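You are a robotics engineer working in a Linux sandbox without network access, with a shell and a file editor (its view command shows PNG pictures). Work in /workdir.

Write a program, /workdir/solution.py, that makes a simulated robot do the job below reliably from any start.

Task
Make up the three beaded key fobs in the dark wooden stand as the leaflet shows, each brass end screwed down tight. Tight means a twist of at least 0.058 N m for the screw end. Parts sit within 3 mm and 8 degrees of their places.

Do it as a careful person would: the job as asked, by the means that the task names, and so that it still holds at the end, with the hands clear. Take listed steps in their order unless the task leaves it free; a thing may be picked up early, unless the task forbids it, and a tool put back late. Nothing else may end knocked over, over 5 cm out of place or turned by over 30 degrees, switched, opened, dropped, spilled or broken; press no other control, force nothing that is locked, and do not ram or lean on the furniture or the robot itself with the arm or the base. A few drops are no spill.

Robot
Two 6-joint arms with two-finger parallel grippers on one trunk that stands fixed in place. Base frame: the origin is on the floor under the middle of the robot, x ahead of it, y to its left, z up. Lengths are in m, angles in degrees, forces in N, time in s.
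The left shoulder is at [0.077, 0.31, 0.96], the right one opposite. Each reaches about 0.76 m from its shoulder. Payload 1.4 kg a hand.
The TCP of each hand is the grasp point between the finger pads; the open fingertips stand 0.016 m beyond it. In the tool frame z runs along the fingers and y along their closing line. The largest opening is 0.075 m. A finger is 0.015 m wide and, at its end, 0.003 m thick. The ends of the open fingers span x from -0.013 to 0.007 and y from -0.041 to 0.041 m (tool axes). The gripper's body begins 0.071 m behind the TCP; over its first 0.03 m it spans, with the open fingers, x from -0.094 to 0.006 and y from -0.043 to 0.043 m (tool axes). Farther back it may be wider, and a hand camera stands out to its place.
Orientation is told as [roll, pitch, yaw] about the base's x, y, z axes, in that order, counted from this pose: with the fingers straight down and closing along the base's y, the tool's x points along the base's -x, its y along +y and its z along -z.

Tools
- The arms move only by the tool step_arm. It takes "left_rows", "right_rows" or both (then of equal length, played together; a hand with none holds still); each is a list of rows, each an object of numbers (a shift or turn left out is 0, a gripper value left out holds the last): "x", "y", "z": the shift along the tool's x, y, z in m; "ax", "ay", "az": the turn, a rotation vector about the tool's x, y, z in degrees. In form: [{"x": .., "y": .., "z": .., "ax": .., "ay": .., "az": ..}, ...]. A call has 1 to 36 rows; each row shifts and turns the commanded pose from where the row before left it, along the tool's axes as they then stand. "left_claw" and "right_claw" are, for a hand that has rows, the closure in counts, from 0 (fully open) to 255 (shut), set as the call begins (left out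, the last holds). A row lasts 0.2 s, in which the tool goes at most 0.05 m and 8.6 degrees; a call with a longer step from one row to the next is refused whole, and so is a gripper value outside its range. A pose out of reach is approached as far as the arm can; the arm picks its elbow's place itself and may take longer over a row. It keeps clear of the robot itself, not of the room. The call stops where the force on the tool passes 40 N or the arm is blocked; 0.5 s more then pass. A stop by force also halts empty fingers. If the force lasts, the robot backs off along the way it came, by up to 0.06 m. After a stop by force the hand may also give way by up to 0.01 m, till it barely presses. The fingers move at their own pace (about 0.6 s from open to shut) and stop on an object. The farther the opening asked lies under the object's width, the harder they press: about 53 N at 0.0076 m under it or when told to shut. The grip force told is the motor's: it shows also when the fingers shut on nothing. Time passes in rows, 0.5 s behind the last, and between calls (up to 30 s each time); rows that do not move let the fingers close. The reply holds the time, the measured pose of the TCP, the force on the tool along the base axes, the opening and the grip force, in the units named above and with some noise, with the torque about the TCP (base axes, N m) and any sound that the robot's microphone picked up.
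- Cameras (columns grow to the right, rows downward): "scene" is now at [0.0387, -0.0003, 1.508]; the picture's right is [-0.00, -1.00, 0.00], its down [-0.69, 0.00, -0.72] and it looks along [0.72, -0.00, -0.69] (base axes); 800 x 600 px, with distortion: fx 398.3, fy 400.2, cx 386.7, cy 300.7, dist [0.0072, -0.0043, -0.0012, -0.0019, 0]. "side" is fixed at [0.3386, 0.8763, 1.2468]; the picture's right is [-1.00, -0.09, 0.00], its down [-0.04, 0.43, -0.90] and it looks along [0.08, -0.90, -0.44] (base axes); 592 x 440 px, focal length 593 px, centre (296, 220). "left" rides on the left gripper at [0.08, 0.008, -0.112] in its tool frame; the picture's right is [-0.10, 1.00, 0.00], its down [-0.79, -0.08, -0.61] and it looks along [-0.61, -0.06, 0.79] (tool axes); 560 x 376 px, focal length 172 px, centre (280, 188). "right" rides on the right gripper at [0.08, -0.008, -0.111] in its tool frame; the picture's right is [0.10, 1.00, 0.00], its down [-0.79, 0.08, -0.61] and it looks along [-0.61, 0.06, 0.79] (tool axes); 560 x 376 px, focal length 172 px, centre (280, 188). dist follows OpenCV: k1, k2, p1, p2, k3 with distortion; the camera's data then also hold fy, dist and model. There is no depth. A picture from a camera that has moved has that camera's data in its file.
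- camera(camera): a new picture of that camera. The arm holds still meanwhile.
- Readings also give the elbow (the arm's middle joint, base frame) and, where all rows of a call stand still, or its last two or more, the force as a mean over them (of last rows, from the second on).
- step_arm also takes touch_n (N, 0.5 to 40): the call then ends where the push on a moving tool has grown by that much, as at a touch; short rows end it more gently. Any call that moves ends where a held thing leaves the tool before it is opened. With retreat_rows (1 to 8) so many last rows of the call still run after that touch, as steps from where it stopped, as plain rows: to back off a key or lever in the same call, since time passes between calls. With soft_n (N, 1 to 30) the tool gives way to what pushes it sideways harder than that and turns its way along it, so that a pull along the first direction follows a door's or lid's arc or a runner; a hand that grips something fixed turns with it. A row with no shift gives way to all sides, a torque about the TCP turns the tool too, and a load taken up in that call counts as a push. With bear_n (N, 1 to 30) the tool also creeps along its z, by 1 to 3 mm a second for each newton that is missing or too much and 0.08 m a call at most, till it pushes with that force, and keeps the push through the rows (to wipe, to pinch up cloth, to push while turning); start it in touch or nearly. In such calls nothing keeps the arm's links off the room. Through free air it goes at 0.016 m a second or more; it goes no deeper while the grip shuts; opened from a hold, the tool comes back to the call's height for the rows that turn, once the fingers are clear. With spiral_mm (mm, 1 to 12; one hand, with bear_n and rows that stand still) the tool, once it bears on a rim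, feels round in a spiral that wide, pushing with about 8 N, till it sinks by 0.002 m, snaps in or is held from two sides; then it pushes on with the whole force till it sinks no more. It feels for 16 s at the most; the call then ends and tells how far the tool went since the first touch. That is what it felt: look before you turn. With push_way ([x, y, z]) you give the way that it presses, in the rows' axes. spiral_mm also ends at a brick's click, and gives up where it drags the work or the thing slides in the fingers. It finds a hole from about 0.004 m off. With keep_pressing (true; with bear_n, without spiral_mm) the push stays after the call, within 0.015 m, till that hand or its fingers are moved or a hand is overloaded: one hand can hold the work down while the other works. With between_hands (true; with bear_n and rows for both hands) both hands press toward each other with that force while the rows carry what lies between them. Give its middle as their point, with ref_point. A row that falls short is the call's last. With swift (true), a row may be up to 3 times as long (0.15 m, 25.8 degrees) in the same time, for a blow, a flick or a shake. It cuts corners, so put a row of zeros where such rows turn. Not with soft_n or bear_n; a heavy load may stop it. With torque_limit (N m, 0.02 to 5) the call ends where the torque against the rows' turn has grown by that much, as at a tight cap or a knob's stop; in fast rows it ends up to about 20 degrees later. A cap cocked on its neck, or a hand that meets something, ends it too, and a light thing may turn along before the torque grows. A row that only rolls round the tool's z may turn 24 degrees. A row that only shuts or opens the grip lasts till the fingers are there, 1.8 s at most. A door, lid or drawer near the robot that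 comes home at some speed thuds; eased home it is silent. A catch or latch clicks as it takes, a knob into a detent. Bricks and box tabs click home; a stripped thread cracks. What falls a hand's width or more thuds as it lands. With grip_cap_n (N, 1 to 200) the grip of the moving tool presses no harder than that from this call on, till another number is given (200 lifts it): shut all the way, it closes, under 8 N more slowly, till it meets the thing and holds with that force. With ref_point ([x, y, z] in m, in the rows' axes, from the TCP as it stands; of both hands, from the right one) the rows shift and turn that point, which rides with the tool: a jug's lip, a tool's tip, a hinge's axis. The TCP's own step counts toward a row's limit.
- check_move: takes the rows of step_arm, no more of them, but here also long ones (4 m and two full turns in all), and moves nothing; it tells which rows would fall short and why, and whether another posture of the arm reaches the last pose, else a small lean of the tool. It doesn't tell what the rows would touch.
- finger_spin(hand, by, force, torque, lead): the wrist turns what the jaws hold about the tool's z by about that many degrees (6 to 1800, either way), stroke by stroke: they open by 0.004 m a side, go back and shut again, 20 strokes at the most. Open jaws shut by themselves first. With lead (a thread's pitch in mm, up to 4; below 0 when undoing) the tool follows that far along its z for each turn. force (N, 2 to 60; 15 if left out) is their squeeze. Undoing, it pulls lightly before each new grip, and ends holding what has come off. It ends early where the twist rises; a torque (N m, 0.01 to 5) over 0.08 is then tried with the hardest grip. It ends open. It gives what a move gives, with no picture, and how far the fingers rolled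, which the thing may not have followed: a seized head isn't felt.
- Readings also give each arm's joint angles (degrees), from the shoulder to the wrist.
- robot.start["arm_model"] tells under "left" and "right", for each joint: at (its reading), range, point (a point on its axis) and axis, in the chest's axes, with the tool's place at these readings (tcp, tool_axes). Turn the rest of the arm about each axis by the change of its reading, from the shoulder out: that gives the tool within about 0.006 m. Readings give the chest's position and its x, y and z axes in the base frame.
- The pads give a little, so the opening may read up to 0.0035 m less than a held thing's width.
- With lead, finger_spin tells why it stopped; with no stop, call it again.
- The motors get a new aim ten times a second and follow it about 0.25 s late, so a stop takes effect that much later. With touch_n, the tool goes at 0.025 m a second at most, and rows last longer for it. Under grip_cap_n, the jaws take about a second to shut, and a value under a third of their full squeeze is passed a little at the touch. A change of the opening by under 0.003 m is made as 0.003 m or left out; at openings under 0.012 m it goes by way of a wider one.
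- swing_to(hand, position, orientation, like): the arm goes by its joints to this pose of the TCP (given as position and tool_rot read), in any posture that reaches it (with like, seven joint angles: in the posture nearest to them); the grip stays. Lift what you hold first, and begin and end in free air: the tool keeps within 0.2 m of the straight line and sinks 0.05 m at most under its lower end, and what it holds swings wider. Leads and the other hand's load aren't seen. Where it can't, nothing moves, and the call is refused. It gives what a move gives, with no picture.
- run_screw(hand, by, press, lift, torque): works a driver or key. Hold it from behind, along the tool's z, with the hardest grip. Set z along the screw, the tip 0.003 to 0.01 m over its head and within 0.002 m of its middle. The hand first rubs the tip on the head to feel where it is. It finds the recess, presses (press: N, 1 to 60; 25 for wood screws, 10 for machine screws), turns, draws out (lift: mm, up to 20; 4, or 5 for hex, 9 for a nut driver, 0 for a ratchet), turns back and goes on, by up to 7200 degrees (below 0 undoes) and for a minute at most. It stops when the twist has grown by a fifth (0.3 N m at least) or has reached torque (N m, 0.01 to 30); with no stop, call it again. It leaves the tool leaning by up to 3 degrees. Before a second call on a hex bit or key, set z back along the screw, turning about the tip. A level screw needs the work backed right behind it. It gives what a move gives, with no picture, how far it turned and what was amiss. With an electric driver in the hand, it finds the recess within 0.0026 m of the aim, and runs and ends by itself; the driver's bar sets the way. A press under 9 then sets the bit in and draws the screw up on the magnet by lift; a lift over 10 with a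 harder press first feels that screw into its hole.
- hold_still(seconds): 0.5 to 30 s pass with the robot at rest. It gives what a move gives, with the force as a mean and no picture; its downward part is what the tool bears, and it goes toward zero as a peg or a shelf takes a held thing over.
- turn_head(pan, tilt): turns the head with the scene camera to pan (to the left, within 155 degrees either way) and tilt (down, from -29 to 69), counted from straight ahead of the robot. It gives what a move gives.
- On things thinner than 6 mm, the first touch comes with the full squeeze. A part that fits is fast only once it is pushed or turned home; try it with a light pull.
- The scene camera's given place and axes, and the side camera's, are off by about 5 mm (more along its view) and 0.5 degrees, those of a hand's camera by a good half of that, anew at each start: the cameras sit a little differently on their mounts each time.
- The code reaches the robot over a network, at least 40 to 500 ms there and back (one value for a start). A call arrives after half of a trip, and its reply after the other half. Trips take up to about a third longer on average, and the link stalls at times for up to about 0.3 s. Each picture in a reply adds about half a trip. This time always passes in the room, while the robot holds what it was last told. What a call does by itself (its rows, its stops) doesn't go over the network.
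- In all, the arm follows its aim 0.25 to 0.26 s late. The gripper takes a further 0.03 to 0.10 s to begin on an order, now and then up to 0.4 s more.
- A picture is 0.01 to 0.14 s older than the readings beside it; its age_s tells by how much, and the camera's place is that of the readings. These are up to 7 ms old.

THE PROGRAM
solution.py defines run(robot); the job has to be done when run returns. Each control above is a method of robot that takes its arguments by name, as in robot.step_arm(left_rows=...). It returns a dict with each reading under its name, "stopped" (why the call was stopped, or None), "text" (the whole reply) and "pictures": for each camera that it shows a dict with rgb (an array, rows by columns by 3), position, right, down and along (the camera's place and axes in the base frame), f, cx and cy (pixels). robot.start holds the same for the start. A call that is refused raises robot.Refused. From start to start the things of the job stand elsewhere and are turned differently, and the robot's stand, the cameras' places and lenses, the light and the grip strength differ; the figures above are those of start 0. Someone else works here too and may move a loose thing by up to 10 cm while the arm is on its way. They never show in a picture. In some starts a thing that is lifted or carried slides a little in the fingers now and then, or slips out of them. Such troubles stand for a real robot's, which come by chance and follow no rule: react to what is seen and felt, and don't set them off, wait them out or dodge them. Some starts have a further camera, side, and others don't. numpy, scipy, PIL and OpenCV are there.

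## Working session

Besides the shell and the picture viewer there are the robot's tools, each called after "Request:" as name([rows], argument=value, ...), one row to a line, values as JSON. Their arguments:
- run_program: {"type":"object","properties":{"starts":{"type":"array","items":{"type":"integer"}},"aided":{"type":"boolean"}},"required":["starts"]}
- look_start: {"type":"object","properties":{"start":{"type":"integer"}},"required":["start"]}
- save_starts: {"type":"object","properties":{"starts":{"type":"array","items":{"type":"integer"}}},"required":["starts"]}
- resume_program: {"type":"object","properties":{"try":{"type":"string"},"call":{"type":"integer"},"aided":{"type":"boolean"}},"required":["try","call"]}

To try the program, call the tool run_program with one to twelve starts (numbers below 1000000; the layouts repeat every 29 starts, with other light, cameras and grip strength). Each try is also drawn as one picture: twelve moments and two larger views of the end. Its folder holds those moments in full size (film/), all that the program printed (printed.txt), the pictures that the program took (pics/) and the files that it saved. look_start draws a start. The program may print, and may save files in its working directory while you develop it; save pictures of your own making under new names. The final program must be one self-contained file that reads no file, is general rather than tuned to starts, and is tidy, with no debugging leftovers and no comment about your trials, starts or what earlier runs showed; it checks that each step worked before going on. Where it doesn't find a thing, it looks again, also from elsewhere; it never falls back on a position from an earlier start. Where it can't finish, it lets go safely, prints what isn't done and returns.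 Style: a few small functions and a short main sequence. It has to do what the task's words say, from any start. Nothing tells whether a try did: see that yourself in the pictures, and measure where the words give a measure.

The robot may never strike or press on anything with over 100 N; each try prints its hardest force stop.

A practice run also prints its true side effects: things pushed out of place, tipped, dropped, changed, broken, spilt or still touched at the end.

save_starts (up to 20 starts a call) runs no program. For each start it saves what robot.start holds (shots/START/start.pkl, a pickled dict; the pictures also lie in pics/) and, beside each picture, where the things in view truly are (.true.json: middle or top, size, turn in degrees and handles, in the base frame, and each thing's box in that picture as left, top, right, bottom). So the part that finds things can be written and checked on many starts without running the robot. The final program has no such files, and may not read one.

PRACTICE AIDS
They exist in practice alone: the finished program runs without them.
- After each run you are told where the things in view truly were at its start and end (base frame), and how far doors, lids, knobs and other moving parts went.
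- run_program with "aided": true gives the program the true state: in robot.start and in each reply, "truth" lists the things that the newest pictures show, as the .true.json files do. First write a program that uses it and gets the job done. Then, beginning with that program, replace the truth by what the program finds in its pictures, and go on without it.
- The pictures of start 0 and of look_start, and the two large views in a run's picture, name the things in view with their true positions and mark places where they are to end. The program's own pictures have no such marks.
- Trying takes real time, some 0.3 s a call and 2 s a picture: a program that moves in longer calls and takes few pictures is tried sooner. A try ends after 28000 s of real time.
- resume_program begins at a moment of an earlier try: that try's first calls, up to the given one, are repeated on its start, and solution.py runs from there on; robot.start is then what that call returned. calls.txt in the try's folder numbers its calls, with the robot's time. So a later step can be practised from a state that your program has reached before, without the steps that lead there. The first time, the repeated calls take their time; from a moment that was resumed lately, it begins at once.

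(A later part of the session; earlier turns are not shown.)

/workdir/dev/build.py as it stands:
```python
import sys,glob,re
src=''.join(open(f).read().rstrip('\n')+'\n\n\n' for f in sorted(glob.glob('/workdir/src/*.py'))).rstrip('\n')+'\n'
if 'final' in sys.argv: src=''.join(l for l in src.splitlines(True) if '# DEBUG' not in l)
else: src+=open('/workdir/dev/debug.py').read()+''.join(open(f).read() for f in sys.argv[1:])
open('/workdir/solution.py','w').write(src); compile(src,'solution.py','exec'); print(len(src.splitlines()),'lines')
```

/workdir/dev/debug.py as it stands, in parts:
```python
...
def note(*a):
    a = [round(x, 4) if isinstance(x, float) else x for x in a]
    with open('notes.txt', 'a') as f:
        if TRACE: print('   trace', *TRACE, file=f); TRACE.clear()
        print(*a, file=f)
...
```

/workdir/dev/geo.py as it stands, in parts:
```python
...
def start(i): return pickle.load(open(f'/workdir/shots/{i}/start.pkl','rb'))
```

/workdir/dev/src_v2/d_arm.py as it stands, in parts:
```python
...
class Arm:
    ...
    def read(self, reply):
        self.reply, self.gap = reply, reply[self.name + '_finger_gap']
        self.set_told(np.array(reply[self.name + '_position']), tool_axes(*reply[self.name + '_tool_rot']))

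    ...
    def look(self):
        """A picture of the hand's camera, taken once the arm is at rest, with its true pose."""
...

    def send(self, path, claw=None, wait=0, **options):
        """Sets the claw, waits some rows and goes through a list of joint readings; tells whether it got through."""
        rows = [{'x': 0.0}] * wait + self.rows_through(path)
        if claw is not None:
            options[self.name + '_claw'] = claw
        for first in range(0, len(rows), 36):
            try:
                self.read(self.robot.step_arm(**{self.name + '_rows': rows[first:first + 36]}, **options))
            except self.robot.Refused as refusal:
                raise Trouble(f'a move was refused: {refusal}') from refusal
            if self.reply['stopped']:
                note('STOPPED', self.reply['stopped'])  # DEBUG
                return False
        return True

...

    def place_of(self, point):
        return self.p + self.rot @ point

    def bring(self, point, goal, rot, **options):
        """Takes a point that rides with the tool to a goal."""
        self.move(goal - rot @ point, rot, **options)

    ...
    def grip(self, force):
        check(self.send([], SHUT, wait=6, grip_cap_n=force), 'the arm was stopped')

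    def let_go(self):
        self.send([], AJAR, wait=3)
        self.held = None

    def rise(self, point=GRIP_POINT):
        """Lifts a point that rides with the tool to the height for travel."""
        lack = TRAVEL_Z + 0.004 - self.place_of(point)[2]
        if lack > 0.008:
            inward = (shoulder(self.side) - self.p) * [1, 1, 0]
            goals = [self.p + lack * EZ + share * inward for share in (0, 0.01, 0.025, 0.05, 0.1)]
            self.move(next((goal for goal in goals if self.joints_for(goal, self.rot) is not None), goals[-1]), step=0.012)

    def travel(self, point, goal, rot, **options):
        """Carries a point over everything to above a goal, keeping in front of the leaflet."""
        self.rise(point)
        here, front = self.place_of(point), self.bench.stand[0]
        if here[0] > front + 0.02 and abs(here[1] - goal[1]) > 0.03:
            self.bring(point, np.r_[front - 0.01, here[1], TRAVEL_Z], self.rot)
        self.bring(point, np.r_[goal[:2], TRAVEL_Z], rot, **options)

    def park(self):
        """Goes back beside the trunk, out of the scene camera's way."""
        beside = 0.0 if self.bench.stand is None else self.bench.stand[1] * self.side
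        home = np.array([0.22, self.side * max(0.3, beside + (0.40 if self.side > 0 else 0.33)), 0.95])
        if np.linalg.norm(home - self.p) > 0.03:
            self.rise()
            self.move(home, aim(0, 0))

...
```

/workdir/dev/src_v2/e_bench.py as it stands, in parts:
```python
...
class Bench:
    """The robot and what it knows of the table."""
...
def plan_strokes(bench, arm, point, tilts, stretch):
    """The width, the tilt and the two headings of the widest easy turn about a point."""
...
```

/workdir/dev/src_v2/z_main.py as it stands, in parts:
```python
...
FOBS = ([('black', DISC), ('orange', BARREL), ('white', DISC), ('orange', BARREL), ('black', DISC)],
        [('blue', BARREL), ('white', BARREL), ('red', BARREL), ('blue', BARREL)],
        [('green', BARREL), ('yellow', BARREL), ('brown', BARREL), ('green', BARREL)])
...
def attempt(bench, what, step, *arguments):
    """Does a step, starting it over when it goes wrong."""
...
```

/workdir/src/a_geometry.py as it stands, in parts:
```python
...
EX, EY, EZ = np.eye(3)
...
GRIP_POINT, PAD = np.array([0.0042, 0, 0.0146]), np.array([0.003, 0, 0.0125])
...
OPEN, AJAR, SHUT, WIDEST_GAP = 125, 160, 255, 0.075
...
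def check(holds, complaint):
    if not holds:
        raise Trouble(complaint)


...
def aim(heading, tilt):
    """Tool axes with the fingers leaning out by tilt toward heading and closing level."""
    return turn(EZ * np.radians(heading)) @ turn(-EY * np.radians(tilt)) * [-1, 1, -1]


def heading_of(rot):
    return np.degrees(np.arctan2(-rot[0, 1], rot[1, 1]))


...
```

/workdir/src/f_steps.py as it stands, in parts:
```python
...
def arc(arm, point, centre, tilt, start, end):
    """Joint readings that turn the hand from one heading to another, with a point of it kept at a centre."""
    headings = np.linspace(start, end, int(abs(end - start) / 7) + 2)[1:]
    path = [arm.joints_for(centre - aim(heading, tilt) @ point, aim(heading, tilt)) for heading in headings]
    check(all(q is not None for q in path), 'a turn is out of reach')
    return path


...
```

View /workdir/v/a.png

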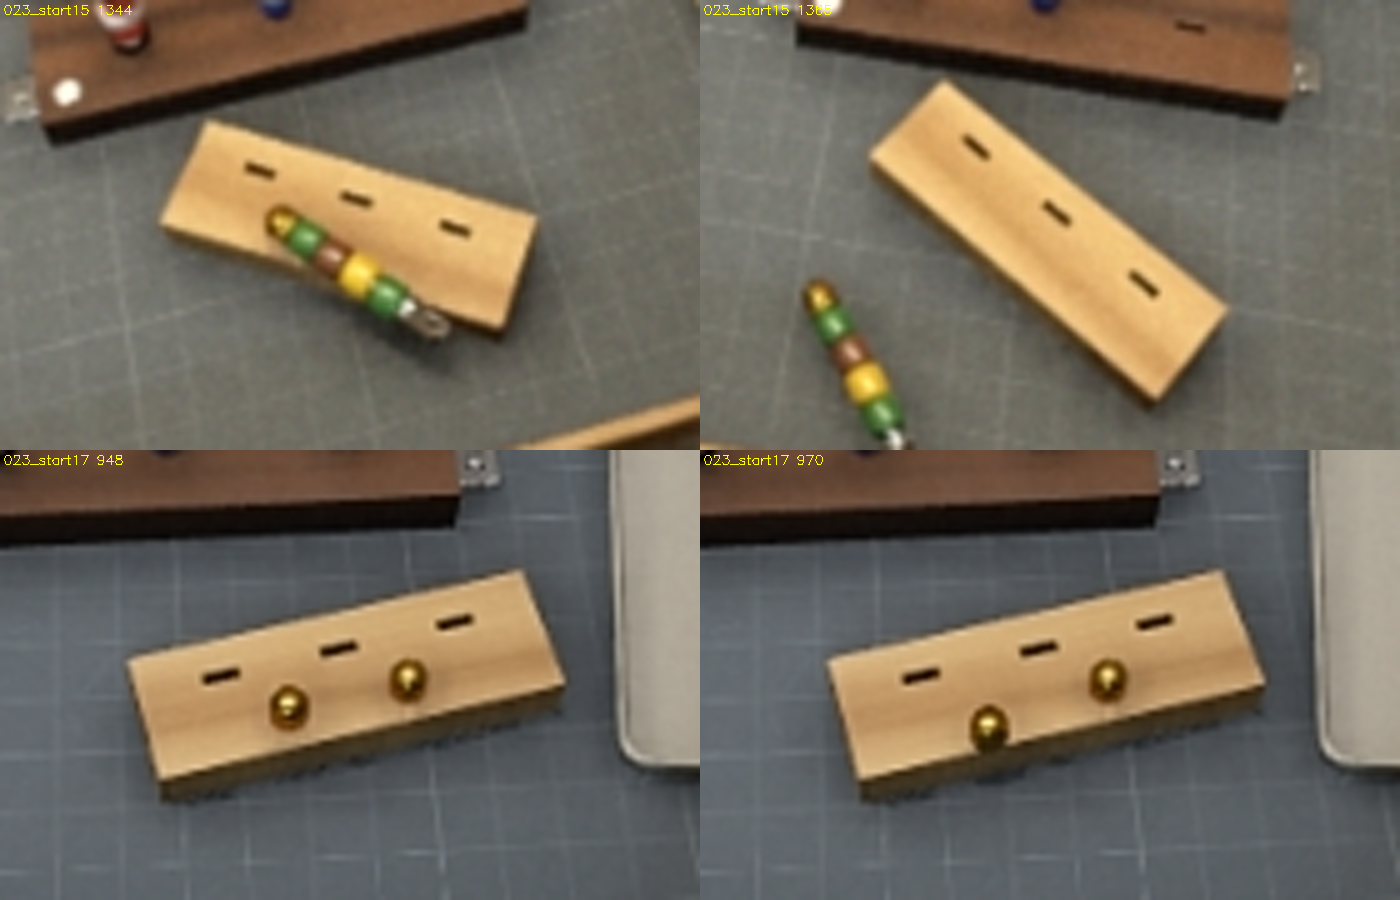

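```bash
cd /workdir && cat dev/mk_undo.py; for r in 031 032 033; do grep -hE "UNDO|undo|RESULT" runs/${r}_start*/notes.txt runs/${r}_start*/printed.txt | cut -c1-220 | head -30; done; grep -n "the arm was stopped" src/*; sed -n '/^def stroke/,/^def tighten/p' src/f_steps.py
```

```text
import sys,pickle,base64,zlib
sys.path.insert(0,'dev'); from show import load
st=[l for l in load(f'runs/{sys.argv[1]}/log.pkl') if l['kind']=='store'][-1]
open('/tmp/x_undo.py','w').write('''
import base64, zlib
STATE = pickle.loads(zlib.decompress(base64.b64decode(%r)))
def _run(robot):
    SH = {s.name: s for s in (BAR, BARREL, DISC, END)}
    b = Bench.__new__(Bench); b.__dict__.update(STATE['bench']); b.robot = robot; b.beads = []; b.ends = []; b.arms = []
    b.stacks = [[SH[n] for n in s] for s in STATE['stacks']]
    for d in STATE['arms']:
        a = Arm.__new__(Arm); a.__dict__.update(d); a.bench, a.robot, a.errand, a.held = b, robot, None, None; a.read(robot.start); b.arms.append(a)
    b.anchored = list(b.arms)
    for fob in range(3):
        tip = b.tip(fob)
        (width, tilt, start, end), arm = max(((plan_strokes(b, arm, tip - 0.003 * EZ, range(34, 59, 4), stretch=0), arm) for arm in b.arms), key=lambda item: item[0][0])
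        for other in b.arms:
            if other is not arm: other.park()
        mid = (start + end) / 2
        arm.travel(GRIP_POINT, tip, aim(mid, tilt), claw=AJAR)
        for heading in (mid + 20, mid - 30):
            arm.send(arc(arm, PAD, tip + 0.026 * EZ, tilt, heading_of(arm.rot), heading)); arm.look()
        centre = tip - 0.0005 * EZ
        arm.bring(PAD, tip + 0.002 * EZ, aim(mid - 30, tilt), step=0.005)
        for rep in range(2):
            arm.send(arc(arm, PAD, centre, tilt, heading_of(arm.rot), mid - 30), AJAR, wait=2)
            for _ in range(5):
                if np.abs(arm.place_of(PAD) - centre).max() > 0.0013: arm.bring(PAD, centre, aim(mid - 30, tilt))
            note('before', (arm.place_of(PAD) - centre) * 1000); arm.look(); note('looked', (arm.place_of(PAD) - centre) * 1000); arm.grip(30); note('gripped', arm.gap, (arm.place_of(PAD) - centre) * 1000); arm.look(); note('looked', (arm.place_of(PAD) - centre) * 1000); h0 = heading_of(arm.rot); z = arm.place_of(PAD)[2]; out = []
            for k in range(20):
                h = heading_of(arm.rot)
                arm.send(arc(arm, PAD, np.r_[centre[:2], z], tilt, h, h + 3))
                if arm.gap < 0.012: break
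                tq = np.array(arm.reply[arm.name + '_torque']) + np.cross(arm.p - arm.place_of(PAD), arm.force)
                out.append('%%.0f:%%.2f' %% (heading_of(arm.rot) - h0, tq[2]))
            note('undo', fob, rep, arm.name, 'gap', arm.gap, *out)
        arm.let_go(); arm.rise()
    for arm in b.arms: arm.park()
''' % base64.b64encode(zlib.compress(pickle.dumps(st))).decode())
undo 0 0 right gap 0.0 3:0.01 6:-0.06 9:-0.11 13:-0.01 16:-0.15 19:-0.04 22:-0.04 25:-0.06 28:-0.04 31:-0.09 34:-0.03 37:-0.05 40:-0.04 43:-0.03 46:-0.07 49:0.00 52:-0.10 56:0.03 59:0.02 62:-0.03
undo 0 0 right gap 0.0148 2:-0.12 6:-0.09 9:-0.14 12:-0.17 15:-0.17 18:-0.13 21:-0.03 24:-0.10 27:-0.12 30:-0.13 34:-0.08 37:-0.09 40:-0.12 43:-0.11 46:-0.08 49:-0.10 52:-0.19 55:-0.08 58:-0.12 61:-0.06
undo 0 1 right gap 0.0148 3:-0.09 6:-0.09 8:-0.06 12:-0.09 15:-0.08 18:-0.10 21:-0.02 24:-0.04 27:-0.07 30:-0.06 33:-0.06 36:-0.03 39:-0.01 42:-0.07 45:-0.10 48:-0.07 51:-0.12 54:-0.10 57:-0.06 60:-0.08
undo 1 0 right gap 0.0154 3:-0.05 6:-0.06 9:-0.18 11:-0.15 14:-0.14 17:-0.14 20:-0.12 23:-0.12 26:-0.10 30:-0.12 33:-0.09 36:-0.10 39:-0.13 42:-0.13 45:-0.12 48:-0.16 51:-0.11 54:-0.10 57:-0.13 60:-0.11
undo 1 1 right gap 0.015 3:-0.21 5:-0.13 8:-0.12 12:-0.11 14:-0.09 18:-0.11 21:-0.07 24:-0.08 27:-0.06 30:-0.12 33:-0.09 37:-0.06 39:0.03 42:-0.05 45:-0.07 48:-0.10 51:-0.01 55:-0.04 58:-0.06 60:-0.03
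undo 2 0 right gap 0.015 3:-0.04 6:-0.01 9:-0.09 11:-0.13 14:-0.20 17:-0.16 20:-0.22 23:-0.19 26:-0.24 29:-0.25 32:-0.20 35:-0.21 38:-0.21 41:-0.20 44:-0.19 47:-0.26 50:-0.20 53:-0.20 56:-0.19 60:-0.20
undo 2 1 right gap 0.0148 3:-0.16 6:-0.14 8:-0.17 11:-0.20 14:-0.11 17:-0.14 21:-0.11 24:-0.09 27:-0.10 30:-0.11 33:-0.11 36:-0.09 39:-0.11 42:-0.09 45:-0.07 48:-0.12 51:-0.05 54:-0.06 57:-0.07 60:-0.07
src/d_arm.py:178:        check(self.send([q for q in path if q is not None], **options), 'the arm was stopped')
src/d_arm.py:209:        check(self.send([], SHUT, wait=6, grip_cap_n=force), 'the arm was stopped')
def stroke(arm, centre, tilt, start, end, **options):
    """Takes the end afresh and turns it clockwise; returns by how many degrees."""
    arm.send(arc(arm, PAD, centre, tilt, heading_of(arm.rot), start), AJAR, wait=2)
    for _ in range(5):
        if np.abs(arm.place_of(PAD) - centre).max() > 0.0013:
            arm.bring(PAD, centre, aim(start, tilt))
    here = arm.place_of(PAD)
    arm.send(arc(arm, PAD, np.r_[centre[:2], here[2]], tilt, start, end), SHUT, wait=5, grip_cap_n=30, **options)
    note('stroke', (here - centre) * 1000, (arm.place_of(PAD) - centre) * 1000, 'gap', arm.gap, 'by', start - heading_of(arm.rot), arm.reply[arm.name + '_torque'], arm.reply.get('sound', ''))  # DEBUG
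    return start - heading_of(arm.rot)


def screw_down(bench, arm, fob, tilt, start, end):
    """Turns an end till the twist has stopped two strokes in a row, then on till the fingers slip on it."""
    stops, misses, middle = 0, [], (start + end) / 2
    while stops < 3:
        centre = bench.tip(fob) + (0.0025 * max(1 - bench.screwed[fob] / 2000, 0) + 0.0012 * sum(misses)) * EZ
        if stops < 2:
            turned = stroke(arm, centre, tilt, start, end, torque_limit=0.08)
        else:
            turned = stroke(arm, centre, tilt, middle + 15, middle - 15)
        if abs(arm.gap - END.gap) > 0.002:
            misses.append(np.sign(arm.gap - END.gap))
            check(len(misses) < 5, 'the fingers keep missing the brass end')
            continue
        bench.screwed[fob] += max(turned, 40)
        seated = arm.stopped_by('torque') and bench.screwed[fob] > 1500
        stops = stops + 1 if seated or stops == 2 else 0
        if bench.screwed[fob] > 4500:
            raise Unfinished(f'brass end {fob + 1} turns without getting tight')
    note('total', bench.screwed[fob], misses)  # DEBUG


def tighten(bench, fob):
```

```bash
cd /workdir && python3 - <<'EOF'
p='src/d_arm.py'; s=open(p).read()
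print(s[s.index('    def send'):s.index('    def place_of')])
EOF
cat > dev/x_tight.py <<'EOF'

def _run(robot):
    b = Bench(robot)
    attempt(b, 'finding the stand', Bench.settle_in)
    fob = int(abs(robot.start['left_position'][0]) * 1e4) % 3
    attempt(b, 'bar', set_bar, fob)
    for bead in FOBS[fob]: attempt(b, 'bead', add_bead, fob, *bead)
    attempt(b, 'end', add_end, fob); attempt(b, 'tighten', tighten, fob)
    tip = b.tip(fob)
    (width, tilt, start, end), arm = max(((plan_strokes(b, arm, tip - 0.003 * EZ, range(34, 59, 4), stretch=0), arm) for arm in b.arms), key=lambda item: item[0][0])
    mid = (start + end) / 2; h0 = mid - 18
    arm.travel(GRIP_POINT, tip, aim(mid, tilt), claw=AJAR)
    for heading in (mid + 20, h0):
        arm.send(arc(arm, PAD, tip + 0.026 * EZ, tilt, heading_of(arm.rot), heading)); arm.look()
    centre = tip - 0.0012 * EZ
    arm.bring(PAD, tip + 0.002 * EZ, aim(h0, tilt), step=0.005)
    R = []
    for gripped in (0, 0, 1, 1, 1):
        arm.send(arc(arm, PAD, centre, tilt, heading_of(arm.rot), h0), AJAR, wait=2)
        for _ in range(5):
            if np.abs(arm.place_of(PAD) - centre).max() > 0.0013: arm.bring(PAD, centre, aim(h0, tilt))
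        if gripped: arm.grip(45)
        z = arm.place_of(PAD)[2]; out = []
        for k in range(12):
            h = heading_of(arm.rot)
            arm.send(arc(arm, PAD, np.r_[centre[:2], z], tilt, h, h + 3))
            tq = np.array(arm.reply[arm.name + '_torque']) + np.cross(arm.p - arm.place_of(PAD), arm.reply[arm.name + '_force'])
            out.append(tq[2])
        note('undo', gripped, arm.name, 'gap', arm.gap, np.array(out)); R.append((np.mean(out[2:7]), np.mean(out[7:]), arm.gap))
    base = (R[0][0] + R[1][0]) / 2, (R[0][1] + R[1][1]) / 2
    print('fob', fob, 'undo twist over the free turn, by 15 degrees:', [(round(base[0] - r[0], 3), round(base[1] - r[1], 3), r[2]) for r in R[2:]].__repr__().replace('np.float64', ''))
    arm.let_go(); arm.rise()
    for arm in b.arms: arm.park()
EOF
```

```text
    def send(self, path, claw=None, wait=0, **options):
        """Sets the claw, waits some rows and goes through a list of joint readings; tells whether it got through."""
        rows = [{'x': 0.0}] * wait + self.rows_through(path)
        if claw is not None:
            options[self.name + '_claw'] = claw
        for first in range(0, len(rows), 36):
            try:
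                self.read(self.robot.step_arm(**{self.name + '_rows': rows[first:first + 36]}, **options))
            except self.robot.Refused as refusal:
                raise Trouble(f'a move was refused: {refusal}') from refusal
            if self.reply['stopped']:
                note('STOPPED', self.reply['stopped'])  # DEBUG
                return False
        return True

    def move(self, p, rot=None, step=0.03, **options):
        """Goes straight to a true pose. What it falls short by adds up in strain."""
        rot = self.rot if rot is None else rot
        spin = turn_of(rot @ self.rot.T)
        count = int(max(np.linalg.norm(p - self.p) / step, np.linalg.norm(spin) / 0.11)) + 1
        path = [self.joints_for(self.p + (p - self.p) * share, turn(spin * share) @ self.rot)
                for share in np.arange(1, count + 1) / count]
        check(path[-1] is not None, 'a place is out of reach')
        check(self.send([q for q in path if q is not None], **options), 'the arm was stopped')
        self.strain = self.strain + p - self.p
```

```bash
cd /workdir && python3 - <<'EOF'
p='src/d_arm.py'; s=open(p).read()
s=s.replace("check(self.send([q for q in path if q is not None], **options), 'the arm was stopped')","check(self.send([q for q in path if q is not None], **options), self.reply['stopped'])")
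s=s.replace("check(self.send([], SHUT, wait=6, grip_cap_n=force), 'the arm was stopped')","check(self.send([], SHUT, wait=6, grip_cap_n=force), self.reply['stopped'])")
open(p,'w').write(s)
EOF
grep -n "reply\['stopped'\]" src/*; python3 dev/build.py dev/x_tight.py
```

```text
src/d_arm.py:165:            if self.reply['stopped']:
src/d_arm.py:166:                note('STOPPED', self.reply['stopped'])  # DEBUG
src/d_arm.py:178:        check(self.send([q for q in path if q is not None], **options), self.reply['stopped'])
src/d_arm.py:209:        check(self.send([], SHUT, wait=6, grip_cap_n=force), self.reply['stopped'])
1440 lines
```

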